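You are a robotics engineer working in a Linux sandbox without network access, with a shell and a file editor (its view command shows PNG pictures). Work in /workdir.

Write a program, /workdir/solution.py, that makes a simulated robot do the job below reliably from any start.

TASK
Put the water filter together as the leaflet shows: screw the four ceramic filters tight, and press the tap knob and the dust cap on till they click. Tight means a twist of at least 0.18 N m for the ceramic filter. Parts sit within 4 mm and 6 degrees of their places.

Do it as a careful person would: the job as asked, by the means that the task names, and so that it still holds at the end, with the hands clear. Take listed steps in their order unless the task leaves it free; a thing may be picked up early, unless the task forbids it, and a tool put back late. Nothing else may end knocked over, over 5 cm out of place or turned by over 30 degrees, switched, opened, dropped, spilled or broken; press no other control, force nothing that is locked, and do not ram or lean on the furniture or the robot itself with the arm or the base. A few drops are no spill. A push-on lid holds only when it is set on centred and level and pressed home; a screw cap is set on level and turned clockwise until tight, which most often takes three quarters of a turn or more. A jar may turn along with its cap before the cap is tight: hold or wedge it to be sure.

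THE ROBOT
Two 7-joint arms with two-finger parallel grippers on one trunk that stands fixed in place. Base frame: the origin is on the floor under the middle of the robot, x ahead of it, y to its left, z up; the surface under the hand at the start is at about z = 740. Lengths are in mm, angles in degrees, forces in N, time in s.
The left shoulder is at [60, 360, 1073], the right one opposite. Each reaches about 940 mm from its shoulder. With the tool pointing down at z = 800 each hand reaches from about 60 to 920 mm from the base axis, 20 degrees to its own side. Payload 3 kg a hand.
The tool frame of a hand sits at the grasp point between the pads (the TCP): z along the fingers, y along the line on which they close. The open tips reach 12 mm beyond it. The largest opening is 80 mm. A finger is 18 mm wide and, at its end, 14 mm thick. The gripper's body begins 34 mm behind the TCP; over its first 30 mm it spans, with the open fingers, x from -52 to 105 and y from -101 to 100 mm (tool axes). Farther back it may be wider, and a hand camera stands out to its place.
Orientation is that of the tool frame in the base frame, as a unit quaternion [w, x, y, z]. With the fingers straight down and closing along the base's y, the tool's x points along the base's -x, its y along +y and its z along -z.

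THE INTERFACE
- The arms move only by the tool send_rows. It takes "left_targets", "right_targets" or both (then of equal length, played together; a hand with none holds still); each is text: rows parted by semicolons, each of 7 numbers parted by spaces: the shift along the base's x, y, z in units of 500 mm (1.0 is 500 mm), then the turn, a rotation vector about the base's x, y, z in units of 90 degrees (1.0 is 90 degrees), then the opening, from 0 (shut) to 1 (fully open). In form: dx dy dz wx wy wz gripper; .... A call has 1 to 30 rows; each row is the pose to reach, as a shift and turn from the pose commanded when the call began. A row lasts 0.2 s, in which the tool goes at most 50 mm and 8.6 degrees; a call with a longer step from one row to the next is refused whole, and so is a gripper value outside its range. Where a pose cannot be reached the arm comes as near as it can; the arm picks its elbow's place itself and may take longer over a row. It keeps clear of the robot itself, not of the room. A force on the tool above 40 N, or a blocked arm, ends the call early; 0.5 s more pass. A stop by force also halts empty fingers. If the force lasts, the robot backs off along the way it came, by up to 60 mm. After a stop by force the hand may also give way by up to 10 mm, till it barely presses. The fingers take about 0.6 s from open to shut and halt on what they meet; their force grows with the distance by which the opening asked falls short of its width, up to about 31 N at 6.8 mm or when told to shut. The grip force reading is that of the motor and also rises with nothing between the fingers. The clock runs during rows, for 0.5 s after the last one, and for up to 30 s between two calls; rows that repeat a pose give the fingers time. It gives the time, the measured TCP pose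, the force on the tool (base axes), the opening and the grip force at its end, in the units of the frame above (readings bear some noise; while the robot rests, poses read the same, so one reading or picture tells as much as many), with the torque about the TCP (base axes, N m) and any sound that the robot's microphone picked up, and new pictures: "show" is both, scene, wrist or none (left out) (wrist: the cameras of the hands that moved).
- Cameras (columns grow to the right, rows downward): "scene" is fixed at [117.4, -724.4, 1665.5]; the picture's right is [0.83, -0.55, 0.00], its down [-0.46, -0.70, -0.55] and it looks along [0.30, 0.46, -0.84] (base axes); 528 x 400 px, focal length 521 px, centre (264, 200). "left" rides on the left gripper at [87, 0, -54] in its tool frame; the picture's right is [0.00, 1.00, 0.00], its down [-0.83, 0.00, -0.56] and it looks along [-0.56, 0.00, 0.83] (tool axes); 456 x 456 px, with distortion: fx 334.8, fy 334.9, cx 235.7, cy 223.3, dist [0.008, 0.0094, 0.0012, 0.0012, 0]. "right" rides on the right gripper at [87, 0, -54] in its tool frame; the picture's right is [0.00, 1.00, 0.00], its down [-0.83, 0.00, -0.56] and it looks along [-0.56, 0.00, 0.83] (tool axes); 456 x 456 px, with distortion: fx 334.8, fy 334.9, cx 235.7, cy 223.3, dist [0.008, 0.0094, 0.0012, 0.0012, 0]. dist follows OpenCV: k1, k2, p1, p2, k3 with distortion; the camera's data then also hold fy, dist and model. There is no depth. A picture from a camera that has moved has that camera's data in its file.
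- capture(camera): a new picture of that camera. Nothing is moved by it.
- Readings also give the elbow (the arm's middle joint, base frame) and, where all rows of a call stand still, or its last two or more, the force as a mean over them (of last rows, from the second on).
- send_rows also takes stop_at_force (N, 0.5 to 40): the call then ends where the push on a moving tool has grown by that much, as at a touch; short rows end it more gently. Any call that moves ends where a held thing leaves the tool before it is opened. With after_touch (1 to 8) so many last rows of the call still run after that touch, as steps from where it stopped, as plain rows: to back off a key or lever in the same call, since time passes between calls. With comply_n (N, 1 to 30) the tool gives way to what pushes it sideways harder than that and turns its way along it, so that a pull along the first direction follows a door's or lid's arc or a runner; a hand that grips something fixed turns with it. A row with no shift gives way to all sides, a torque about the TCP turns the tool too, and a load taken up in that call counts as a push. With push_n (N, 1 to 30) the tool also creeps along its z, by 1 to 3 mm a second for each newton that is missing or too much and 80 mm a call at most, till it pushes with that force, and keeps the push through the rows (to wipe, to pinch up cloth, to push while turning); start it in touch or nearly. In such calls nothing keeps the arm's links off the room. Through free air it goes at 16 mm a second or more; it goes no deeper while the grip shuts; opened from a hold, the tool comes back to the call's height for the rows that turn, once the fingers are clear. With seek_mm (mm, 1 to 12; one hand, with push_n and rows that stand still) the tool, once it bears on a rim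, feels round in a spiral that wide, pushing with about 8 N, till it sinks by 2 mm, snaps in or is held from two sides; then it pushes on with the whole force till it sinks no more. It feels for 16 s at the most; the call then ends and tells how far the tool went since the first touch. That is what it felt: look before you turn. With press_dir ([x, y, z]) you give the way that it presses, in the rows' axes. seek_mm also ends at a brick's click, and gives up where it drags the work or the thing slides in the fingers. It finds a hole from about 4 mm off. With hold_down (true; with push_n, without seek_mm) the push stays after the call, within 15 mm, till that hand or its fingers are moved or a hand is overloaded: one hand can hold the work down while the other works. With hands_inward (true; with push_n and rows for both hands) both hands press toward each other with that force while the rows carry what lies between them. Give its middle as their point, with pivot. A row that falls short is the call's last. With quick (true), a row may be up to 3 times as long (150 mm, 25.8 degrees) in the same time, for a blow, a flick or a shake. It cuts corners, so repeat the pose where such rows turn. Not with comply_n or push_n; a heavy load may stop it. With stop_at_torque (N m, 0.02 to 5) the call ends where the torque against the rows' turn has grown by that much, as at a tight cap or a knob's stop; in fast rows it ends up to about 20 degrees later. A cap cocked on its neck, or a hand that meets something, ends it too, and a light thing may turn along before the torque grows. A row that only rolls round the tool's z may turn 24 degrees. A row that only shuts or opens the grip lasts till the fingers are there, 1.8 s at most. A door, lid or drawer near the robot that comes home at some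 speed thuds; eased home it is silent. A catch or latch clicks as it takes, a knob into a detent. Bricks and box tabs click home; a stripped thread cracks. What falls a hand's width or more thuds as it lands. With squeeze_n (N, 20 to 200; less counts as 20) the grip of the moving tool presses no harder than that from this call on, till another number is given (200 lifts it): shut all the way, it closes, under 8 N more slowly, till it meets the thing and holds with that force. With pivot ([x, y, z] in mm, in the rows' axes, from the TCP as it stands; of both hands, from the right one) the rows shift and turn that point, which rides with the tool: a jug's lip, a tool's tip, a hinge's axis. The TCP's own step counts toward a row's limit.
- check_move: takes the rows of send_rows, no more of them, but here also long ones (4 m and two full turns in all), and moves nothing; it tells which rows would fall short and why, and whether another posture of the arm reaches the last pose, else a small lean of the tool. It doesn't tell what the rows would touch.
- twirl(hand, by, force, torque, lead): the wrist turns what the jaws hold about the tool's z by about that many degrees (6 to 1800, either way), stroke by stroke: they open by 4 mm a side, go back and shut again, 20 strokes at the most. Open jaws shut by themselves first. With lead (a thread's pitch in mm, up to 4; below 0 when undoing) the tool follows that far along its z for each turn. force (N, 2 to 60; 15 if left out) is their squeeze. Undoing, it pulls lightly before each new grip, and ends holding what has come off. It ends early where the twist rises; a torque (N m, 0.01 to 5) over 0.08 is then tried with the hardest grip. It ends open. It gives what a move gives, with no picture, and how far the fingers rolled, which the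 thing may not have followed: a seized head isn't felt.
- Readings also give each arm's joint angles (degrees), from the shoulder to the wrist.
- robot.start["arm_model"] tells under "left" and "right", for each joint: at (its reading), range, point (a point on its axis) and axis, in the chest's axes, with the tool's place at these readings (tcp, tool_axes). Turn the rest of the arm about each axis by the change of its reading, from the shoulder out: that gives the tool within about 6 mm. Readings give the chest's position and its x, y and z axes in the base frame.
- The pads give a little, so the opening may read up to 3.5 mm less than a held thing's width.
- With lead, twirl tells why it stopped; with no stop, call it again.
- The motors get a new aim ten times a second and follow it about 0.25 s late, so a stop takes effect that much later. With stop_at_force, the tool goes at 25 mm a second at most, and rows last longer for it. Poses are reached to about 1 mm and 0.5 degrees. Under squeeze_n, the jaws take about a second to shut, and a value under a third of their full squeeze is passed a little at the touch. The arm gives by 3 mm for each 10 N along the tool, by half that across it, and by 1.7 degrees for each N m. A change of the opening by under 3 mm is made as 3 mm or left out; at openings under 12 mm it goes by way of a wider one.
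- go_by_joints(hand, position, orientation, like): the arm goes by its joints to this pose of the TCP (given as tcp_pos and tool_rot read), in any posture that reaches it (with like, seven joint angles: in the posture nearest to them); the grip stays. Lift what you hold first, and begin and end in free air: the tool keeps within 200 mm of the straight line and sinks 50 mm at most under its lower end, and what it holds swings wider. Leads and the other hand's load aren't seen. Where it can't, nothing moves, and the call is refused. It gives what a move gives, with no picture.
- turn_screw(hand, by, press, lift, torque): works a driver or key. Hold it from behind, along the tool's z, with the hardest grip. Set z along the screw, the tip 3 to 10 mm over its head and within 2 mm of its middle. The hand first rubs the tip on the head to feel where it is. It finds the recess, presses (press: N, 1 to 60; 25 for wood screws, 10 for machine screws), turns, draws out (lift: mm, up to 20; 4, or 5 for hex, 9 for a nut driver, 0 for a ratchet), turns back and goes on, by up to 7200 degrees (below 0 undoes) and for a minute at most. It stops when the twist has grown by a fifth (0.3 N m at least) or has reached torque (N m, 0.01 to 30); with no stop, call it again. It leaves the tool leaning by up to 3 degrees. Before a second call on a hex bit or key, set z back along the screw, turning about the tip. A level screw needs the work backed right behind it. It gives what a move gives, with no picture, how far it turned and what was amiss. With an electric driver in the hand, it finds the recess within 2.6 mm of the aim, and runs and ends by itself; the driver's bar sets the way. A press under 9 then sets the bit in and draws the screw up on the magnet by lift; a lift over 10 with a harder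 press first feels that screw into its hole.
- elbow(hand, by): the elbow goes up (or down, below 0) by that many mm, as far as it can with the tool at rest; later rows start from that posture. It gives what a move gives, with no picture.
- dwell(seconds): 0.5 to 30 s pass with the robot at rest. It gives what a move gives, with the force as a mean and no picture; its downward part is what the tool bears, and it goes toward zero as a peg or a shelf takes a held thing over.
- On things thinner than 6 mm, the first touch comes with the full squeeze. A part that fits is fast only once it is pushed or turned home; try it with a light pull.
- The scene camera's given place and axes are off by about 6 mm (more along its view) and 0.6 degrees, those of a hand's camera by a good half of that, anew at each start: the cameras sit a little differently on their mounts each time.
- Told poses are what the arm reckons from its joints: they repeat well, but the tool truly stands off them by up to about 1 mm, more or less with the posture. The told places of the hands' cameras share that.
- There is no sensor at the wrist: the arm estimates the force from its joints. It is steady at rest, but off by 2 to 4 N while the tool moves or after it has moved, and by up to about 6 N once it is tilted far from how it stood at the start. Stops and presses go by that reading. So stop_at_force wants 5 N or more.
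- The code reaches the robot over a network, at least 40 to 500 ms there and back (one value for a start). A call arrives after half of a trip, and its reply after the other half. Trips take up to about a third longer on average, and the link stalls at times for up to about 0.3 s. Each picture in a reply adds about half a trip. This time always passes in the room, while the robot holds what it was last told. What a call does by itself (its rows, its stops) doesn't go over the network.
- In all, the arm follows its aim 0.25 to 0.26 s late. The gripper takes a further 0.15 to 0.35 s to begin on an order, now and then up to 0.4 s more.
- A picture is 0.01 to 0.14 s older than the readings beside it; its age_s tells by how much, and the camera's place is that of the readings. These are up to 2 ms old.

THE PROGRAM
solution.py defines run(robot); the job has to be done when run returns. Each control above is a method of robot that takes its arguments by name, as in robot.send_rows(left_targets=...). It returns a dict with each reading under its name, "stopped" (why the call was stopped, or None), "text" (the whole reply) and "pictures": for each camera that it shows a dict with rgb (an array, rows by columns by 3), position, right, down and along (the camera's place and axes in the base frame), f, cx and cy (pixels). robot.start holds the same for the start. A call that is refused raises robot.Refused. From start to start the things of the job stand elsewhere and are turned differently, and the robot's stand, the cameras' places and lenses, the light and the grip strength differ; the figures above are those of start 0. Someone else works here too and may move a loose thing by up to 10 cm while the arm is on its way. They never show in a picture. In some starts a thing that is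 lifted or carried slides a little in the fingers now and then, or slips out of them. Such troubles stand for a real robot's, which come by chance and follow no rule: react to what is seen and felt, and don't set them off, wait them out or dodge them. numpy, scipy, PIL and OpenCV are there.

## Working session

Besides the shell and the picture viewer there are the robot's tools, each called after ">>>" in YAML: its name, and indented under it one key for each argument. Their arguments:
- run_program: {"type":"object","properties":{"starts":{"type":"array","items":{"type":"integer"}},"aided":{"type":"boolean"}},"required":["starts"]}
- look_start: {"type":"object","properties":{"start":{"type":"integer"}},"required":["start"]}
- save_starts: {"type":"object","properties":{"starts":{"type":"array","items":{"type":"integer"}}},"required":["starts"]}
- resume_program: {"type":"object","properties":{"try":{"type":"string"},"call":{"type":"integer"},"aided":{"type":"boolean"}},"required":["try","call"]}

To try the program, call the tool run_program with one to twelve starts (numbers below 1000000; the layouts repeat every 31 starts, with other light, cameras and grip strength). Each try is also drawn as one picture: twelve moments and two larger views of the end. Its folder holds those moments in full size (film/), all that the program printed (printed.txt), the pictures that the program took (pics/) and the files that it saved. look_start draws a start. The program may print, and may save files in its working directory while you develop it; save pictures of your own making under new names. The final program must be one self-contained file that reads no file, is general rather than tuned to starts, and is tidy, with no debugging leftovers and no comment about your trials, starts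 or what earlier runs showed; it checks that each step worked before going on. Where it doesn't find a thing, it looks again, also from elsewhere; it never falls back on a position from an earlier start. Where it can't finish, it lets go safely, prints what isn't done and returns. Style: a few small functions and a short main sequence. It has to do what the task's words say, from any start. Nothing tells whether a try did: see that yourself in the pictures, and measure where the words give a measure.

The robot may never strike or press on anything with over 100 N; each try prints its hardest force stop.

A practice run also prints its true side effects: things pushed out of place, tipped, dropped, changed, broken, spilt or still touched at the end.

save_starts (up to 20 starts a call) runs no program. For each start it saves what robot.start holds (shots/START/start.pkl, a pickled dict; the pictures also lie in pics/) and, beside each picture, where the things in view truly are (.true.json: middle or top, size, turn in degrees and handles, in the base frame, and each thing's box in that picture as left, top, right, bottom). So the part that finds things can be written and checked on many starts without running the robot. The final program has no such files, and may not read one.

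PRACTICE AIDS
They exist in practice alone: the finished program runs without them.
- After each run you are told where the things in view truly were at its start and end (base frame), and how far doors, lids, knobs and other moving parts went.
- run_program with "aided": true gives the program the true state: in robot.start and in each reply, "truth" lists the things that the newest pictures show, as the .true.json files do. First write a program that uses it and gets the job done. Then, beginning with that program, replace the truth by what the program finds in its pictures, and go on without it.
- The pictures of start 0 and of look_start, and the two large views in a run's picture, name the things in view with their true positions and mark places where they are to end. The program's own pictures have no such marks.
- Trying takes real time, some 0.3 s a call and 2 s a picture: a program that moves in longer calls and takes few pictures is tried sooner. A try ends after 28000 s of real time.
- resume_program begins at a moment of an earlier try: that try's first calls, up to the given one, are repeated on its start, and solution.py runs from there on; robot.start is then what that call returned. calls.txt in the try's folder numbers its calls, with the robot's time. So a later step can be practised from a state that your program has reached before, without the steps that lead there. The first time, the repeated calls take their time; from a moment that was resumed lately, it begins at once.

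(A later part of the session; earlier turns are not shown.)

```bash
cd /workdir; cat src/f_hand.py; cat tmp/dev_head2.py tmp/dev_main.py; cat tmp/resume.txt; ls runs | tail -20
```

```text
SWEEP = 250


def crowding(room, least, easy):
    """A cost that is nothing for more room than easy and endless for less than least."""
    return np.where(room < least, np.inf, 6 * (np.maximum(easy - room, 0) / (easy - least)) ** 2)


class Arm:
    """One arm with its hand and camera. While it holds a part, grasp is that part's pose in the tool frame,
    width its size between the fingers and source the pose and posture in which it was taken.
    The offset brings the TCP's readings into line with the places told for the camera."""

    def __init__(self, robot, side, scene):
        self.robot, self.side, self.scene, self.sign = robot, side, scene, 1 if side == "left" else -1
        self.linkage, self.camera, self.asked = Linkage(robot.start, side), Camera(robot.start["pictures"][side]), 80
        self.berth = pose([330, 560 * self.sign, 1220], turn(Z, 30 * self.sign) @ DOWN)
        self.columns = [Block(pose(self.linkage.points[1] * (1, mirror, 1) - 170 * Z), [0, 0, 170], margin)
                        for mirror, margin in ((1, 80), (-1, 148))]  # the two arms stand on these
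        self.other, self.held, self.grasp, self.source, self.barred = None, None, None, None, []
        self.width, self.clicked, self.offset, self.chance = 0, False, np.zeros(3), np.random.default_rng(0)
        self.note(robot.start)

    def note(self, reply):
        side = self.side
        self.tool = pose(reply[side + "_tcp_pos"] + self.offset, Rotation.from_quat(np.roll(reply[side + "_tool_rot"], -1)).as_matrix())
        self.q, self.opening = np.array(reply[side + "_joint angles"]), reply[side + "_opening"]
        self.push = reply[side + "_contact_force"][2]
        self.clicked |= bool(re.search("heard:.*(snap|click)", reply["text"]))
        if self.held:
            self.held.T = self.tool @ self.grasp
            if "left the tool" in (reply["stopped"] or ""):
                part, self.held = self.held, None
                raise Trouble(f"the {part.kind} slipped")
        return reply

    def call(self, control, **arguments):
        try:
            return self.note(getattr(self.robot, control)(**arguments))
        except self.robot.Refused as refusal:
            raise Refusal(f"the {self.side} arm refused: {refusal}") from None

    def rows(self, changes, **options):
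        text = ";".join(" ".join(f"{value:.5f}" for value in (*change / np.repeat([500, 90], 3), self.asked / 80)) for change in changes)
        return self.call("send_rows", **{self.side + "_targets": text}, **options)

    def slide(self, goal, step=25, **options):
        """Moves the tool straight to the goal, by at most step in each row."""
        change = difference(self.tool, goal)
        count = min(int(max(np.linalg.norm(change[:3]) / step, np.linalg.norm(change[3:]) / 6)) + 1, 30)
        return self.rows(np.outer(np.arange(1, count + 1) / count, change), **options)

    def land(self, goal, force):
        """Slides to the goal more and more slowly, so that a touch near it is gentle."""
        self.rows(np.outer(1 - np.linspace(1, 0, 15)[1:] ** 2, difference(self.tool, goal)), stop_at_force=force)

    def grip(self, opening, **options):
        self.asked = opening
        return self.rows(np.zeros((3, 6)), **options)

    @property
    def gripping(self):
        return self.opening > self.asked + 0.5

    def ease(self):
        """Takes most of a lasting downward push off."""
        if self.push > 3:
            self.rows([np.r_[0.25 * self.push * Z, 0, 0, 0]])

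    def roll(self, degrees, step, **options):
        """Turns the tool clockwise as seen from above."""
        return self.rows(np.outer(np.linspace(0, degrees, int(abs(degrees) / step) + 2)[1:], [0, 0, 0, 0, 0, -1]), **options)

    @property
    def leeway(self):
        """How far the wrist may still turn clockwise, out of its whole SWEEP."""
        return SWEEP / 2 + self.sign * (self.q[6] - (self.linkage.low[6] + self.linkage.high[6]) / 2)

    def carrying(self, target, height):
        """The tool's pose with the held part that high above the target."""
        return pose(height * Z) @ target @ inverse(self.grasp)

    def view(self):
        picture = self.robot.capture(camera=self.side)["pictures"][self.side]
        change = carry(camera_pose(picture), TCP) - self.tool[:3, 3]
        self.offset, self.tool = self.offset + change, moved(self.tool, change)
        return View(picture, self.camera, self.tool, self.opening)

    def load(self):
        """Spheres in the tool frame that cover the hand and what it holds."""
        skin = carry(self.grasp, some(150, self.held.shape.skin)[0]) if self.held else np.zeros((0, 3))
        return np.r_[hand_spheres(self.opening), np.insert(skin, 3, 2, axis=1)]

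    def bulk(self, q):
        """For each posture, spheres that roughly cover the forearm and the hand."""
        return np.concatenate([self.linkage.spheres(q), placed(self.linkage.forward(q)[0], np.array([[0, 0, -60, 115]]))], axis=1)

    def own_gaps(self, q):
        """For each posture, about how far the arm keeps from the columns and from the other arm."""
        own, other = self.bulk(q), self.other.bulk(self.other.q[None])[0]
        apart = np.linalg.norm(own[:, :, None, :3] - other[:, :3], axis=3) - own[:, :, None, 3] - other[:, 3]
        return np.minimum(apart.min((1, 2)), gaps(own[:, :-1], self.columns).min(1))

    def rate(self, goals, starts, costs, slack=1):
        """Adds to the costs of tool poses that of the best posture in which the arm slides there from the starts.
        Gives these costs and the postures at the starts. Poses that exceed the best by the slack are passed over."""
        totals, chosen = np.full(len(goals), np.inf), np.zeros((len(goals), 7))
        for batch in np.array_split(np.argsort(costs), len(costs) // 80 + 1):
            batch = batch[costs[batch] < totals.min() + slack]
            if not len(batch):
                break
            postures, strain = self.linkage.postures(goals[batch])
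            index, variant = np.nonzero(np.isfinite(strain))
            if not len(index):
                continue
            q, strain, index = postures[index, variant], strain[index, variant], batch[index]
            q_start, reached = self.linkage.solve(starts[index], q)
            room = gaps(self.linkage.spheres(q), self.scene.things() + self.scene.ground + self.columns).min(1)
            total = (costs[index] + np.maximum(strain, self.linkage.strain(q_start)) + np.where(reached, 0, np.inf)
                     + crowding(room, 5, 40) + np.abs(q - self.q).sum(1) / 400 + 2 * self.scene.mishaps * self.chance.random(len(q))
                     + sum(30 * (np.abs(q_start - barred).max(1) < 20) for barred in self.barred))
            for i in np.argsort(-total):
                totals[index[i]], chosen[index[i]] = total[i], q_start[i]
        return totals, chosen

    def route_cost(self, route):
        """Grows with the length of a way through these postures, the more where it runs low or near things."""
        q = np.concatenate([np.linspace(a, b, int(np.abs(b - a).max() / 2) + 2) for a, b in zip(route, route[1:])])
        balls = np.concatenate([placed(self.linkage.forward(q)[0], self.load()), self.linkage.spheres(q)], axis=1)
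        room = gaps(balls, self.scene.things() + self.scene.ground).min(1)
        if room.min() < min(8, room[0] - 1, room[-1] - 1):
            return np.inf
        room = np.minimum(room, self.own_gaps(q) + 10)
        steps = np.diff(balls[:, :, :3], axis=0)
        low = np.maximum(MAT + 130 - balls[1:, :, 2].min(1), 0) / 20
        return (np.linalg.norm(steps, axis=2).max(1) * (1 + (np.maximum(50 - room[1:], 0) / 12) ** 2)
                + np.linalg.norm(steps[:, :, :2], axis=2).max(1) * low).sum() + 60 * len(route)

    def roomier(self, tool, reach):
        """No shift if the hand has room at this pose, or else the level one of that length that gives it the most."""
        shifts = np.array([pose()] + [pose(reach * turn(Z, yaw) @ X) for yaw in range(0, 360, 30)])
        return shifts[gaps(placed(shifts @ tool, self.load()), self.scene.things()).min(1).clip(max=40).argmax()]

    def routes(self, q, attempt):
        """Ways to the posture q: straight, or raised at the start, the middle and the end; wider ones with each attempt."""
        ends = np.array([self.q, (self.q + q) / 2, q])
        raised = np.array([self.roomier(pose(40 * Z) @ tool, 40 + 15 * attempt) @ pose(height * Z) @ tool
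                           for tool in self.linkage.forward(ends)[0] for height in (30, 110, 200, 320)])
        scattered = np.repeat(ends, 4, axis=0) + 6 * attempt * self.chance.normal(size=(12, 7))
        starts, middles, finishes = self.linkage.solve(raised, scattered)[0].reshape(3, 4, 7)
        routes = [[self.q, *a, *b, q] for a in ([], *starts[:, None]) for b in ([], *finishes[:, None])]
        routes += [[self.q, starts[0], a, b, q] for a, b in zip(starts[2:], finishes[:2])]
        routes += [[self.q, a, b, finishes[0], q] for a, b in zip(starts[:2], finishes[2:])]
        return routes + [[self.q, a, middle, b, q] for a, b in zip(starts, finishes) for middle in middles[1:]]

    def travel(self, goal, q):
        """Takes the tool to the goal, in about that posture, over whatever is in the way."""
        for attempt in range(6):
            routes = self.routes(q, attempt)
            costs = [self.route_cost(route) * (1 + attempt * self.chance.random()) for route in routes]
            if np.isfinite(min(costs)):
                with contextlib.suppress(Refusal):
                    return self.follow(routes[np.argmin(costs)], goal)
        self.barred.append(q)
        raise Trouble(f"the {self.side} arm finds no free way")

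    def follow(self, route, goal):
        stops = np.concatenate([np.linspace(a, b, int(np.abs(b - a).max() / 60) + 2)[1:] for a, b in zip(route, route[1:])])
        for tool, posture in zip([*self.linkage.forward(stops)[0][:-1], goal], stops):
            reply = self.call("go_by_joints", hand=self.side, position=(tool[:3, 3] - self.offset).tolist(), like=posture.tolist(),
                              orientation=np.roll(Rotation.from_matrix(tool[:3, :3]).as_quat(), 1).tolist())
            if reply["stopped"]:
                raise Trouble(f"the {self.side} arm was stopped: {reply['stopped']}")

    def go_near(self, goals, costs):
        """Travels to the cheapest of the tool poses that is in free air. Gives its index."""
        room = gaps(placed(goals, self.load()), self.scene.things() + self.scene.ground + self.columns).min(1)
        costs, postures = self.rate(goals, goals, costs + crowding(room, 15, 50))
        if not np.isfinite(costs.min()):
            raise Trouble(f"the {self.side} arm cannot get there")
        self.travel(goals[costs.argmin()], postures[costs.argmin()])
        return costs.argmin()

    def look_at(self, point, distance, azimuth=0, elevation=70):
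        """A view of the point from about that distance, looking along about that direction."""
        changes = np.array(list(itertools.product((0, 40, 100), (0, -15, 15, -35, 35, -60, 60), (0, -10, 10, -20, -30))))
        goals = []
        for far, aside, down in changes + (distance, azimuth, elevation):
            looking, hand = turn(Z, aside) @ turn(Y, down) @ X, turn(Z, aside) @ turn(Y, down - 56) @ DOWN
            goals.append(pose(point - far * looking - hand @ [87, 0, -54], hand))
        self.go_near(np.array(goals), np.abs(changes) @ [0.04, 0.08, 0.15])
        return self.view()

    @property
    def parked(self):
        return np.linalg.norm(self.tool[:3, 3] - self.berth[:3, 3]) < 20

    def park(self):
        """Goes out of the other arm's way."""
        if not self.parked:
            self.go_near(self.berth[None], np.zeros(1))


import pickle,time,os,hashlib,glob
LOG=open('log.txt','w');T00=time.process_time();W00=time.time()
def log(*a):
    print('%4d'%(time.process_time()-T00),*[round(float(x),2) if isinstance(x,(float,np.floating)) else x for x in a],file=LOG,flush=True)
np.set_printoptions(suppress=True,linewidth=170)
SHOTS=[];TRUTH=[];CALLS=[0];ARMS=[]
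def snapshot(robot):
    s=ARMS[0].scene
    return dict(mat=(s.mat.T,s.mat.half),leaf=[(b.T,b.half) for b in s.fixtures],stack=[(p.kind,p.T) for p in s.stack],loose=[(p.kind,p.T) for p in s.loose],
        arms={a.side:dict(pads=a.camera.pads,tilt=a.camera.tilt,gains=a.camera.gains,asked=a.asked,held=a.held and (a.held.kind,a.held.T),grasp=a.grasp) for a in ARMS},
        start={k:v for k,v in robot.start.items() if k in('arm_model','chest position','chest axes')},calls=CALLS[0])
def restore(d,arms):
    s=arms[0].scene;s.mat=Block(*d['mat']);s.fixtures=[Block(*b) for b in d['leaf']];s.stack=[Part(*p) for p in d['stack']];s.loose=[Part(*p) for p in d['loose']]
    for a in arms:
        e=d['arms'][a.side];a.camera.pads,a.camera.tilt,a.camera.gains,a.asked,a.grasp=e['pads'],e['tilt'],e['gains'],e['asked'],e['grasp'];a.held=e['held'] and Part(*e['held'])
def checkpoint(robot,name):
    pickle.dump(snapshot(robot),open('state_%d.pkl'%CALLS[0],'wb'));log('==',name,'wall',int(time.time()-W00),'call',CALLS[0])
def hook(robot):
    capture,oldview=robot.capture,Arm.view;got=[0]
    class Proxy:
        def __getattr__(s,k): return getattr(robot,k)
        def capture(s,**a): got[0]=capture(**a);return got[0]
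    def view(self):
        self.robot=Proxy();v=oldview(self);c=got[0];p=c['pictures'][self.side];CALLS[0]+=1
        if 'truth' in c: TRUTH[:]=c['truth']
        pickle.dump(dict(side=self.side,pic=p,tool=self.tool,q=self.q,opening=self.opening,gains=self.camera.gains,pads=self.camera.pads,tilt=self.camera.tilt,truth=c.get('truth'),snap=snapshot(robot),
             held=self.held and (self.held.kind,self.tool@self.grasp),parts=[(t.kind,t.T) for t in (self.scene.stack+self.scene.loose if self.scene else [])]),open('v%03d.pkl'%len(SHOTS),'wb'))
        SHOTS.append(0);LOG.write('v%d'%(len(SHOTS)-1))
        return v
    Arm.view=view
    oldcheck=check_grasp
    def check(arm,view):
        oldcheck(arm,view)
        t=[t for t in TRUTH if np.linalg.norm(t['centre']-arm.held.middle)<15]
        if t: log('     truth-est',(t[0]['centre']-arm.held.middle).round(1),'tilt',t[0]['tilt'],round(angle(arm.held.axis,Z)))
    globals()['check_grasp']=check
    old=Arm.call
    def call(self,control,**a):
        try: r=old(self,control,**a)
        except Trouble as e:
            log('  REFUSED',control,self.q.round().tolist(),'->',np.round(a.get('like',0)).tolist(),np.round(a.get('position',0)).tolist(),e);raise
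        CALLS[0]+=1
        snd=[l for l in r['text'].split('\n') if l.startswith('heard')]
        if r['stopped'] or snd or control not in('send_rows','go_by_joints'): log('  call',CALLS[0],control,{k:v for k,v in a.items() if 'targets' not in k and k not in('position','like','orientation')},'|',(r['stopped'] or '')[:95],snd,r[self.side+'_contact_force'],self.tool[:3,3].round(1))
        self.last=r
        return r
    Arm.call=call

# dev wrappers
_survey,_mount,_run=survey,mount,run
def survey(arms):
    robot=arms[0].robot;scene=arms[0].scene;ARMS[:]=arms
    key='/workdir/tmp/cache3_'+hashlib.md5(np.round(robot.start['pictures']['right']['position']+robot.start['pictures']['left']['position'],1).tobytes()).hexdigest()[:8]+'.pkl'
    if RESUME: restore(RESUME[0],arms);SEATS[:]=SEATS[len(scene.stack)-1:]
    elif USE_CACHE and os.path.exists(key): restore(pickle.load(open(key,'rb')),arms)
    else:
        _survey(arms);pickle.dump(snapshot(robot),open(key,'wb'))
    log([(p.kind,*p.middle.round().astype(int).tolist()) for p in scene.stack+scene.loose])
    log('leaflet',[carry(b.T,box_corners((-b.half[0],b.half[0]),(-140,),(100,))).round().tolist() for b in scene.fixtures])
def mount(arms,seat):
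    checkpoint(arms[0].robot,seat[:3]);_mount(arms,seat)
    if TRUTH and seat.kind in('clear','cap'):
        two_views([a for a in arms if not a.parked][0])
        log('truth',[(t['name'][-9:],*np.round(t['centre']).astype(int).tolist(),int(t['yaw']),t['tilt']) for t in TRUTH if (t['centre'][2]>810 and 'washer' not in t['name'])])
_centre=centre
def centre(arms):
    checkpoint(arms[0].robot,('centre',0));_centre(arms)
    if TRUTH: log('final',[(t['name'][-9:],*np.round(t['centre']).astype(int).tolist(),int(t['yaw'])) for t in TRUTH if (t['centre'][2]>810 and t['name'][-4:] in('tank','late',' lid',' cup',' cap'))])
RESUME=[];USE_CACHE=True
def run(robot):
    if robot.start['time_s']>0:
        d=pickle.load(open(open('/workdir/tmp/resume.txt').read().strip(),'rb'));d=d.get('snap',d);CALLS[0]=d['calls'];RESUME.append(d)
        robot.start={**robot.start,**d['start'],'pictures':pickle.load(open('/workdir/shots/0/start.pkl','rb'))['pictures']}
    hook(robot);_run(robot);log('end',CALLS[0])
/workdir/runs/037_start241/state_162.pkl
041_start308
041_start309
041_start310
041_start311
042_start312
042_start313
042_start314
042_start315
042_start316
042_start317
043_start315
044_start318
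044_start319
044_start320
044_start321
044_start322
044_start346
045_start318
046_start318
047_start318
```

```bash
cd /workdir; cat src/b_parts.py; cat src/e_scene.py
```

```text
# ---------------------------------------------------------------- the parts

# Middle and reach of each colour in log(red / green), log(blue / green) and brightness.
COLOURS = {"pale": (0.01, -0.07, 200, 0.13, 0.16, 155), "black": (-0.05, -0.04, 15, 0.2, 0.18, 58),
           "red": (0.9, -0.2, 80, 0.55, 0.4, 200), "blue": (-0.5, 0.35, 80, 0.42, 0.23, 200),
           "yellow": (0.12, -0.95, 80, 0.25, 0.5, 200), "brown": (0.15, -0.28, 70, 0.13, 0.17, 100),
           "tint": (-0.26, 0.05, 110, 0.19, 0.12, 200), "green": (-0.25, -0.18, 80, 0.16, 0.13, 200)}


class Shape:
    """Solids of revolution with parallel axes. A solid is (x, y, profile); a profile runs
    anticlockwise through corners (radius, height, colour of the face that follows)."""

    def __init__(self, *solids, clear=False):
        self.solids, self.clear, self.fields, self.colours = solids, clear, [], []
        faces, rings = [], []
        for x, y, profile in solids:
            corners = np.array([corner[:2] for corner in profile], float)
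            normals = unit(np.roll(corners, -1, 0) - corners)[:, ::-1] * [1, -1]
            for i, (r, h, colour) in enumerate(profile):
                r1, h1 = corners[(i + 1) % len(corners)]
                if r or r1:
                    faces.append([x, y, r, h, r1, h1, *normals[i]])
                    self.colours.append(list(COLOURS).index(colour) if colour else -1)
                if r:
                    rings.append([x, y, r, h, *normals[i], *normals[i - 1]])
            inside = np.zeros((400, 220), np.uint8)
            cv2.fillPoly(inside, [np.round(corners + [0, 120]).astype(np.int32)], 1)
            field = ndimage.distance_transform_edt(1 - inside) - ndimage.distance_transform_edt(inside) + inside
            self.fields.append((x, y, field))
        self.faces, self.rings = np.array(faces), np.array(rings)
        self.radius, self.height = self.rings[:, 2].max(), self.rings[:, 3].max()
        self.skin, self.normals, face = self.on_faces(max(4, self.radius / 8))
        self.telling = list(set(self.colours) - {-1, 0}) or [0]
        self.colours = np.array(self.colours)[face]

    @staticmethod
    def around(rows, angles):
        """Points and normals for rows of (x, y, radius, height, normal's radial and axial part)."""
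        x, y, r, h, radial, axial = rows.T
        c, s = np.cos(angles), np.sin(angles)
        return np.c_[x + r * c, y + r * s, h], np.c_[radial * c, radial * s, axial]

    @staticmethod
    def spread(counts):
        """For so many samples on each item: the item's index and the sample's place in 0..1."""
        index = np.repeat(np.arange(len(counts)), counts)
        return index, (np.arange(len(index)) - (np.cumsum(counts) - counts)[index] + 0.5) / counts[index]

    def along_faces(self, step):
        f = self.faces
        index, part = self.spread(np.maximum(np.linalg.norm(f[:, 4:6] - f[:, 2:4], axis=1) // step, 1).astype(int))
        f = f[index]
        return np.c_[f[:, :2], f[:, 2:4] + part[:, None] * (f[:, 4:6] - f[:, 2:4]), f[:, 6:]], index

    def on_faces(self, step):
        """Points all over the surface, with their normals and the faces that they lie on."""
        rows, face = self.along_faces(step)
        index, part = self.spread(np.maximum(6.3 * rows[:, 2] // step, 3).astype(int))
        return *self.around(rows[index], 2 * np.pi * part), face[index]

    def outline(self, eye, step):
        """Points, tangents, normals and weights of the rims and of the silhouette as seen from eye."""
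        index, part = self.spread(np.maximum(6.3 * self.rings[:, 2] // step, 8).astype(int))
        rims, after = self.around(self.rings[index, :6], 2 * np.pi * part)
        before = self.around(self.rings[index][:, [0, 1, 2, 3, 6, 7]], 2 * np.pi * part)[1]
        crease = (before * (eye - rims)).sum(1) * (after * (eye - rims)).sum(1) > 0
        rim_tangents = np.c_[-np.sin(2 * np.pi * part), np.cos(2 * np.pi * part), 0 * part]
        rows = self.along_faces(step)[0]
        rows = rows[rows[:, 4] > 0.05]
        away = eye[:2] - rows[:, :2]
        cosine = (rows[:, 2] - rows[:, 5] * (eye[2] - rows[:, 3]) / rows[:, 4]) / (np.linalg.norm(away, axis=1) + 1e-6)
        rows, away, cosine = (a[np.abs(cosine) < 1] for a in (rows, away, cosine))
        angles = (np.arctan2(away[:, 1], away[:, 0]) + np.outer([-1, 1], np.arccos(cosine))).ravel()
        sides, side_normals = self.around(np.tile(rows, (2, 1)), angles)
        side_tangents = np.cross(side_normals, np.c_[-np.sin(angles), np.cos(angles), 0 * angles])
        return (np.r_[rims, sides], np.r_[rim_tangents, side_tangents], np.r_[unit(before + after), side_normals],
                np.r_[np.where(crease, 0.4 - 0.4 * (before * after).sum(1), 1), np.ones(len(sides))])

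    def hides(self, points, eye):
        """Whether the shape lies between each point and the eye."""
        hidden = np.zeros(len(points), bool)
        rays = eye - points
        middle = [0, 0, self.height / 2] - points
        near = np.linalg.norm(np.cross(unit(rays), middle), axis=1) < 1.2 * np.hypot(self.radius, self.height / 2)
        if self.clear or not near.any():
            return hidden
        x, y, r0, h0, r1, h1 = self.faces[:, :6].T
        ox, oy, oh = points[near, :1] - x, points[near, 1:2] - y, points[near, 2:] - h0
        dx, dy, dh = rays[near, :1], rays[near, 1:2], rays[near, 2:] + 1e-9
        flat = h0 == h1
        rise, spread = np.where(flat, 1, h1 - h0), np.where(flat, r1 - r0, 1)
        r, dr = r0 + oh * (r1 - r0) / rise, dh * (r1 - r0) / rise
        a, b, c = dx * dx + dy * dy - dr * dr + 1e-9, ox * dx + oy * dy - r * dr, ox * ox + oy * oy - r * r
        root = b * b - a * c
        t = np.where(flat, -oh / dh, (np.array([-1, 1])[:, None, None] * np.sqrt(np.abs(root)) - b) / a)
        part = np.where(flat, (np.hypot(ox + t * dx, oy + t * dy) - r0) / spread, (oh + t * dh) / rise)
        hidden[near] = ((flat | (root > 0)) & (part >= 0) & (part <= 1) & (t > 0) & (t < 1)).any((0, 2))
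        return hidden

    def lowest(self, rotation):
        """The height of the lowest point when the shape is turned so about its origin."""
        return (self.rings[:, [0, 1, 3]] @ rotation[2] - self.rings[:, 2] * np.hypot(*rotation[2, :2])).min()

    def distance(self, points):
        found = np.inf
        for x, y, field in self.fields:
            row = np.clip(points[..., 2] + 120.5, 0, 399).astype(int)
            column = np.minimum(np.hypot(points[..., 0] - x, points[..., 1] - y) + 0.5, 219).astype(int)
            found = np.minimum(found, field[row, column])
        return found


def solid(colour, *corners, at=(0, 0)):
    """A solid of one colour; a corner that names a colour changes it from there on."""
    profile = []
    for r, h, *name in corners:
        colour = name[0] if name else colour
        profile.append((r, h, colour))
    return *at, profile


def cartridge(colour, nub):
    return Shape(solid(colour, (0, 0), (19.9, 0), (19.9, 55), (15, 59), (9, 59, nub), (9, 79), (8, 80), (0, 80)))


STUDS = [(30, 30), (-30, 30), (-30, -30), (30, -30)]
TAP, SOCKETS = (98, 0), {"black": (0, -32), "beige": (0, 32)}
SOCKET = (21.3, 50), (26.3, 50), (26.3, 70), (22.3, 70)
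SHAPES = {
    "tank": Shape(solid("blue", (0, 0), (75, 0), (75, 44, None), (75, 140), (71.7, 140), (71.7, 50, "pale"), (0, 50)),
                  solid("pale", (0, 33), (4.5, 33), (4.5, 54), (13, 54), (13, 84), (9.5, 84), (8, 60), (0, 60), at=TAP),
                  solid("black", *SOCKET, at=SOCKETS["black"]), solid("brown", *SOCKET, at=SOCKETS["beige"])),
    "knob": Shape(solid("pale", (0, 0), (6.3, 0), (7.2, 3), (7.2, 20, "red"), (12.8, 20), (12.8, 32), (11, 34), (0, 34))),
    "black": cartridge("black", "black"),
    "beige": cartridge("brown", "brown"),
    "plate": Shape(solid("blue", (0, 0), (71, 0), (71, 7), (79.2, 7), (79.2, 22.6), (76, 22.6), (76, 11), (6.9, 11),
                         (6.9, 41), (0, 41)),
                   *[solid("pale", (0, 11), (5, 11), (5, 31), (4, 32), (0, 32), at=stud) for stud in STUDS]),
    "washer": Shape(solid("red", (6.7, 0), (14.9, 0), (14.9, 8), (6.7, 8))),
    "filter": Shape(solid("pale", (0, 16), (5.5, 16), (7.3, 0), (18.9, 0), (18.9, 11.5), (18.4, 56.5), (14, 62.5),
                          (12.8, 62.5), (12.8, 78.3), (11.1, 80), (0, 80))),
    "clear": Shape(solid("tint", (71.8, 0), (74.9, 0), (74.9, 98), (71.8, 98)), clear=True),
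    "lid": Shape(solid("blue", (23.2, 0), (71, 0), (71, 7), (78, 7), (78, 11), (27, 11), (27, 27), (23.2, 27))),
    "cup": Shape(solid("pale", (0, 0), (20.3, 0), (21, 14), (27, 14), (27, 27), (19.3, 27), (17.4, 4), (0, 4))),
    "plug": Shape(solid("yellow", (0, 0), (14.5, 0), (16.5, 2), (16.5, 33), (14.5, 35), (0, 35))),
    "cap": Shape(solid("black", (0, 14), (18, 14), (18, 0), (27, 0), (27, 17), (24, 20), (0, 20))),
}


class Part:
    def __init__(self, kind, T, shape=None):
        self.kind, self.shape, self.T, self.detours = kind, shape or SHAPES[kind], T, 0

    @property
    def axis(self):
        return self.T[:3, 2]

    @property
    def middle(self):
        return carry(self.T, [0, 0, self.shape.height / 2])

    def hides(self, points, eye):
        back = inverse(self.T)
        return self.shape.hides(carry(back, points), carry(back, eye))

    def distance(self, points):
        return self.shape.distance(carry(inverse(self.T), points))


def joined(parts):
    """The shape of upright parts taken together, in the frame of the first."""
    return Shape(*[(x + dx, y + dy, [(r, h + z, colour) for r, h, colour in profile])
                   for part in parts for x, y, z in carry(inverse(parts[0].T), [part.T[:3, 3]])
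                   for dx, dy, profile in part.shape.solids], clear=parts[0].shape.clear)


class Block:
    """A box with the given half sizes about the origin of T, and a margin to be kept round it."""

    def __init__(self, T, half, margin=0):
        self.T, self.half, self.margin = T, np.array(half), margin

    def hides(self, points, eye):
        points, eye = carry(inverse(self.T), points), carry(inverse(self.T), eye)
        crossings = (np.array([-self.half, self.half])[:, None] - points) / (eye - points + 1e-9)
        return np.maximum(crossings.min(0).max(1), 0) < np.minimum(crossings.max(0).min(1), 1)

    def distance(self, points):
        beyond = np.abs(carry(inverse(self.T), points)) - self.half
        return np.linalg.norm(np.maximum(beyond, 0), axis=-1) + np.minimum(beyond.max(-1), 0) - self.margin

# ---------------------------------------------------------------- the scene

COUNTS = {"plate": 1, "lid": 1, "clear": 1, "filter": 4, "black": 1, "beige": 1, "cap": 1, "cup": 1, "plug": 1, "knob": 1, "washer": 4}
FLOORS = {"tank": 50, "plate": 11, "lid": 11}
LEAFLET_LINES = np.linspace(-203, 203, 5)  # the upright lines between its pictures


def gaps(balls, things):
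    """The distance of each sphere (x, y, z, radius) from the nearest of the things."""
    found = np.full(balls.shape[:-1], 99.0)
    for thing in things:
        found = np.minimum(found, thing.distance(balls[..., :3]) - balls[..., 3])
    return found


def grid(step, low=(180, -750), high=(950, 750)):
    return np.stack(np.meshgrid(*[np.arange(a, b, step) for a, b in zip(low, high)], indexing="ij"), -1).astype(float)


def find_mat(views):
    """The green mat, as a block."""
    places = np.insert(grid(3), 2, MAT, axis=2)
    green = sum(view.colours[-1][view.cells(places)] * view.free[view.cells(places)] for view in views)
    seen = sum(view.free[view.cells(places)] for view in views)
    labels, count = ndimage.label(ndimage.binary_opening(green > 0.45 * seen, iterations=2))
    large = np.bincount(labels.ravel())[labels] * (labels > 0) > 500
    if not large.any():
        raise Trouble("the mat was not found")
    middle, size, yaw = cv2.minAreaRect(np.float32(places[large, :2]))
    return Block(pose([*middle, TABLE], turn(Z, yaw)), [size[0] / 2 + 1, size[1] / 2 + 1, MAT - TABLE])


def feature_points(views):
    """Points in space where features that match between two views meet."""
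    sift, matcher, found = cv2.SIFT_create(contrastThreshold=0.02), cv2.BFMatcher(), []
    features = [sift.detectAndCompute(np.uint8(view.image.mean(2).clip(0, 255)), view.free) for view in views]
    for (a, (keys_a, marks_a)), (b, (keys_b, marks_b)) in itertools.combinations(zip(views, features), 2):
        if min(len(keys_a), len(keys_b)) < 2:
            continue
        pairs = [(keys_a[best.queryIdx].pt, keys_b[best.trainIdx].pt)
                 for best, second in matcher.knnMatch(marks_a, marks_b, k=2) if best.distance < 0.8 * second.distance]
        pixels = np.reshape(pairs, (-1, 2, 2))
        ray_a, ray_b, base = a.rays(pixels[:, 0]), b.rays(pixels[:, 1]), b.eye - a.eye
        normal = np.cross(ray_a, ray_b)
        length = (np.cross(base, ray_b) * normal).sum(1) / ((normal ** 2).sum(1) + 1e-9)
        good = (np.abs(unit(normal) @ base) < 3) & (np.linalg.norm(normal, axis=1) > 0.15) & (length > 80) & (length < 900)
        found.extend(a.eye + (length[:, None] * ray_a)[good])
    return np.reshape(found, (-1, 3))


def find_leaflet(views, mat):
    """The leaflet's leaning board with the room behind it, as a list of at most one block."""
    points = feature_points(views)
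    points = points[(points[:, 2] > MAT + 10) & (mat.distance(points * [1, 1, 0] + TABLE * Z) > 10)]
    best, chance = points[:0], np.random.default_rng(0)
    for _ in range(1500 * (len(points) > 20)):
        a, b, c = points[chance.choice(len(points), 3, replace=False)]
        normal = unit(np.cross(b - a, c - a))
        near = np.abs((points - a) @ normal) < 4
        if 0.2 < abs(normal[2]) < 0.75 and near.sum() > len(best):
            best = points[near]
    if len(best) < 20:
        return []
    normal = np.linalg.svd(best - best.mean(0), full_matrices=False)[2][2]
    normal *= np.sign(normal[2])
    sideways = unit(np.cross(Z, normal))
    frame = pose(best.mean(0), np.c_[sideways, np.cross(normal, sideways), normal])
    foot, across = (TABLE - frame[2, 3]) / frame[2, 1], np.arange(-400, 400, 2)
    places = carry(frame, box_corners(across, foot + np.arange(20, 160, 4), [0]).reshape(len(across), -1, 3))
    shown = [view.free[view.cells(places)] for view in views]
    lines = sum(seen * ndimage.convolve1d(np.log(view.image[view.cells(places)].mean(2) + 20), [1, 0, -2, 0, 1], axis=0)
                for view, seen in zip(views, shown)) / (sum(shown) + 0.5)
    lines = ndimage.maximum_filter1d(np.median(lines, axis=1), 3)
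    grid_lines = sum(np.interp(across + offset, across, lines) for offset in LEAFLET_LINES)
    covered = (np.abs(carry(inverse(frame), best)[:, 0] - across[:, None]) < LEAFLET_LINES[-1] + 10).sum(1)
    middle = across[np.argmax(grid_lines * covered ** 2.0)]
    return [Block(frame @ pose([middle, foot + 140, -98]), [LEAFLET_LINES[-1] + 22, 180, 100])]


def attitudes(kind, fallen):
    """The ways in which a part of this kind may rest; more of them if it may have fallen."""
    upright = [turn(Z, yaw) for yaw in {"tank": range(0, 360, 20), "plate": range(0, 90, 15)}.get(kind, [0])]
    lying = [turn(Z, yaw) @ turn(Y, 90) for yaw in range(0, 360, 15)]
    if fallen and kind in ("knob", "cup", "cap"):
        return upright + lying + [turn(Y, 180)]
    return upright + lying * (kind in ("knob", "black", "beige", "filter", "plug") or fallen > 1 and kind == "washer")


def resting(kind, rotation, place):
    """The pose of a part that rests with its middle above that place."""
    shape = SHAPES[kind]
    return pose([*(place - rotation @ Z * shape.height / 2)[:2], place[2] - shape.lowest(rotation)], rotation)


class Scene:
    """What is known of the table: the mat, the leaflet, the stack that is built so far and the loose parts."""

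    def __init__(self):
        self.mat, self.stack, self.loose = Block(pose([550, 0, TABLE]), [1, 1, 1]), [], []
        self.mishaps, self.flaws = 0, []
        self.fixtures = [Block(pose([600, 0, TABLE]), [400, 800, 200])]  # all the room that is not yet seen

    @property
    def ground(self):
        return [self.mat, Block(pose([600, 0, TABLE - 50]), [2000, 2000, 50])]

    def things(self, *without):
        return [thing for thing in self.fixtures + self.stack + self.loose if thing not in without]

    def floor(self, places):
        """The points under these places (x, y) on which something would come to rest."""
        points = np.insert(places, 2, MAT - 1, axis=1)
        points[:, 2] = np.where(self.mat.distance(points) < 0, MAT, TABLE)
        for part in self.stack:
            if part.kind in FLOORS:
                points[np.linalg.norm(places - part.middle[:2], axis=1) < 72, 2] = part.T[2, 3] + FLOORS[part.kind]
        return points

    def guesses(self, kind, views, count):
        """The best rough matches for a part of this kind."""
        shape, found, best = SHAPES[kind], [], []
        places = self.floor(grid(4 if shape.radius < 50 else 6).reshape(-1, 2))
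        places = places[np.all(np.abs(places - self.mat.T[:3, 3]) < np.abs(self.mat.T[:3, :3]) @ self.mat.half + (110, 260, 999), axis=1)]
        middles = places + Z * min(shape.radius, shape.height / 2)
        seen = np.array([view.sees(middles, self.things()) for view in views])
        likely = sum(shown * view.hints(shape, middles) for view, shown in zip(views, seen)) > 0.6 * seen.sum(0)
        places, seen = places[likely], seen[:, likely]
        tiles = np.unique(places // (160, 160, 40), axis=0, return_inverse=True)[1]
        for tile in np.unique(tiles):
            inside = tiles == tile
            middle = places[inside].mean(0)
            useful = np.argsort(-seen[:, inside].mean(1) * [1 + unit(view.eye - middle)[2] for view in views])[:4]
            for rotation in attitudes(kind, self.mishaps):
                grades = rough_grades(Part(kind, resting(kind, rotation, middle)), places[inside] - middle,
                                      [views[i] for i in useful], seen[useful][:, inside])
                found += [(grades[i], places[inside][i], rotation) for i in np.argsort(-grades)[:12] if grades[i] > 0.07]
        for _, place, rotation in sorted(found, key=lambda guess: -guess[0]):
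            part = Part(kind, resting(kind, rotation, place))
            if len(best) < count and all(np.linalg.norm(part.middle - other.middle) > 25 or part.axis @ other.axis < 0 for other in best):
                best.append(part)
        return best

    def leaning(self, part, rotation):
        """The pose in which a part comes to rest across the mat's edge, if on the flat it is turned so."""
        poses = []
        for axis, lean in itertools.product(self.mat.T[:3, :2].T, range(-30, 31)):
            T = resting(part.kind, turn(axis, lean) @ rotation, np.r_[part.middle[:2], TABLE])
            points = carry(T, part.shape.skin)
            over = self.mat.distance(points * [1, 1, 0] + (MAT - 1) * Z) < 0
            poses.append(moved(T, np.max(MAT - points[over, 2], initial=0) * Z))
        return min(poses, key=lambda T: carry(T, part.shape.height / 2 * Z)[2])

    def settle(self, part, views, snap=True):
        """Fits a roughly known part to the views, most likely lying or standing flat. Gives its grade.
        With snap, it is then set right down on the floor."""
        floor = self.floor(np.r_[[part.middle], part.middle + 1.2 * (carry(part.T, part.shape.skin) - part.middle)][:, :2])
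        level = np.sign(part.axis[2]) * Z if abs(part.axis[2]) > 0.7 else unit(part.axis * [1, 1, 0])
        flat = resting(part.kind, aligning(part.axis, level) @ part.T[:3, :3], floor[0])
        uneven, slope = np.ptp(floor[:, 2]) > 0, 7 if max(part.shape.radius, part.shape.height) > 50 else 22
        others, wide, rotation = self.things(part), [4, 4, 4, slope, slope, 8], part.T[:3, :3]
        score = refine(part, views, others, pose(part.middle), flat, [4, 4, 0.4 if snap else 1, 0.1, 0.1, 8], wide, 8 if uneven else 3)
        if uneven and score < 0.7 and floor[0, 2] <= MAT:
            tilted = Part(part.kind, self.leaning(part, flat[:3, :3]))
            second = refine(tilted, views, others, pose(tilted.middle), tilted.T, [3, 3, 1.5, 2, 2, 8], wide, 3)
            score, part.T = (second, tilted.T) if second > score + 0.04 else (score, part.T)
        for _ in range(3 * (self.mishaps > 0 and part.kind != "tank" and 0.1 < score < 0.5)):
            askew = Part(part.kind, part.T)
            second = refine(askew, views, others, pose(part.middle), part.T, wide, [10, 10, 12, 20, 20, 20]) - 0.06
            if second <= score:
                break
            score, part.T = second, askew.T
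        if len(part.shape.solids) == 1:  # a round part keeps its roll, and with it the grip that is planned on it
            part.T = pose(part.T[:3, 3], aligning(rotation @ Z, part.axis) @ rotation)
        sunk = floor[:, 2].min() - part.T[2, 3] - part.shape.lowest(part.T[:3, :3])
        if snap and -3 < sunk < 5:
            part.T = moved(part.T, sunk * Z)
        return score

    def has_room(self, part, found):
        """Whether the part overlaps neither the known things nor those just found."""
        skin = carry(part.T, part.shape.skin)
        return (all((thing.distance(skin) < -2).mean() < 0.05 for thing in self.things() + found)
                and all(np.linalg.norm(other.middle - part.middle) > (6 if other.kind == part.kind or other in self.stack else 18)
                        for other in self.loose + self.stack + found))

    def showing(self, part, views):
        """The nearest of the views that show most of the part."""
        points, others = some(30, carry(part.T, part.shape.skin + 2 * part.shape.normals))[0], self.things(part)
        bare = max(np.sum(gaps(np.insert(points, 3, 0, axis=1), others) > 0), 15)
        shown = [view for view in views if view.sees(points, others).sum() > 0.6 * bare]
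        return sorted(shown, key=lambda view: np.linalg.norm(view.eye - part.middle))[:4]

    def sift(self, graded, least):
        """Those of the graded parts that reach the least grade and leave room for each other, the best first."""
        found = []
        for score, part in sorted(graded, key=lambda entry: -entry[0]):
            if score > least and self.has_room(part, found):
                found.append(part)
        return found

    def search(self, kind, views, count, hunches=()):
        """Up to so many parts of this kind that the views show and that are not yet known."""
        graded = []
        for part in [part for part in hunches if part.kind == kind] + self.guesses(kind, views, 2 * count + 15):
            if len(graded) > 2 * count + 3 and len(self.sift(graded, 0.5)) >= count:
                break
            if near := self.showing(part, views):
                hollow = kind == "cap" and part.axis[2] < -0.7  # its closed side has no edge that the hollow one lacks
                graded.append((self.settle(part, near) * (1 + 0.18 * hollow), part))
        return self.sift(graded, 0.2 if kind == "tank" else 0.35)[:count]

    def move_stack(self, part, T):
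        """Moves the whole stack so that this part of it has the pose T."""
        change = T @ inverse(part.T)
        for member in self.stack:
            member.T = change @ member.T

    def locate(self, base, views):
        """Measures where the stack stands, by one of its parts and those on top of it; the fittings on a round
        body tell its turn. Tells whether the part was seen."""
        members = [part for part in self.stack[self.stack.index(base):] if part.shape.clear == base.shape.clear]
        if base.kind == "plate" and len(members) <= len(STUDS):  # the washers' play and the bare threads' shading would mislead
            members, views = [base], [view.evened() for view in views]
        seen = Part(base.kind, moved(base.T, (MAT - self.stack[0].T[2, 3]) * Z), joined(members))
        others, keyed = self.things(*members), base.kind in ("tank", "plate")
        score = track(seen, views, others, seen.T, 12, 16 * keyed)
        log("base", base.kind, score, difference(base.T, seen.T).round(1))
        if score < 0.3:
            return False
        if keyed:
            body, *fittings = seen.shape.solids
            body, seen = Part(base.kind, seen.T, Shape(body)), Part(base.kind, seen.T, Shape(*fittings))
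            track(seen, views, others + [body], seen.T, 0, 6)
            log("turn", difference(body.T, seen.T).round(1))
            seen.T = pose(body.T[:3, 3], seen.T[:3, :3])
        self.move_stack(base, seen.T)
        return True

    def find_tank(self, views):
        """Looks for the tank anywhere in the views; what is built on it goes with it. The tap and the
        colours of the sockets tell which way it faces; if they don't, it has not turned."""
        known, self.stack = self.stack, []
        found = self.search("tank", views, 1)
        near, self.stack = found and self.showing(found[0], views), known or found
        if not near:
            raise Trouble("the tank was not found")
        body, *fittings = SHAPES["tank"].solids
        yaws = heading(self.stack[0].T[:, 0]), heading(found[0].T[:, 0]), heading(-found[0].T[:, 0])
        poses = [pose([*found[0].T[:2, 3], MAT], turn(Z, yaw)) for yaw in yaws]
        grades = [grade(Part("tank", T, Shape(*fittings)), near, [Part("tank", T, Shape(body))]) for T in poses]
        log("tank", np.round(yaws), np.round(grades, 2))
        self.move_stack(self.stack[0], poses[np.argmax(np.add(grades, (0.1, 0, 0)))])

    def update(self, views, hunches=()):
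        """Forgets the loose parts that the views don't bear out, and looks in them for all that are missing."""
        base = [part for part in self.stack if part.kind in FLOORS][-1]
        if (near := self.showing(base, views)) and not self.locate(base, near):
            self.find_tank(views)
        for part in self.loose[:]:
            if (near := self.showing(part, views)) and self.settle(part, near) < 0.35:
                self.loose.remove(part)
        for kind, count in COUNTS.items():
            if missing := count - sum(part.kind == kind for part in self.stack + self.loose):
                self.loose += self.search(kind, views, missing, hunches)
```

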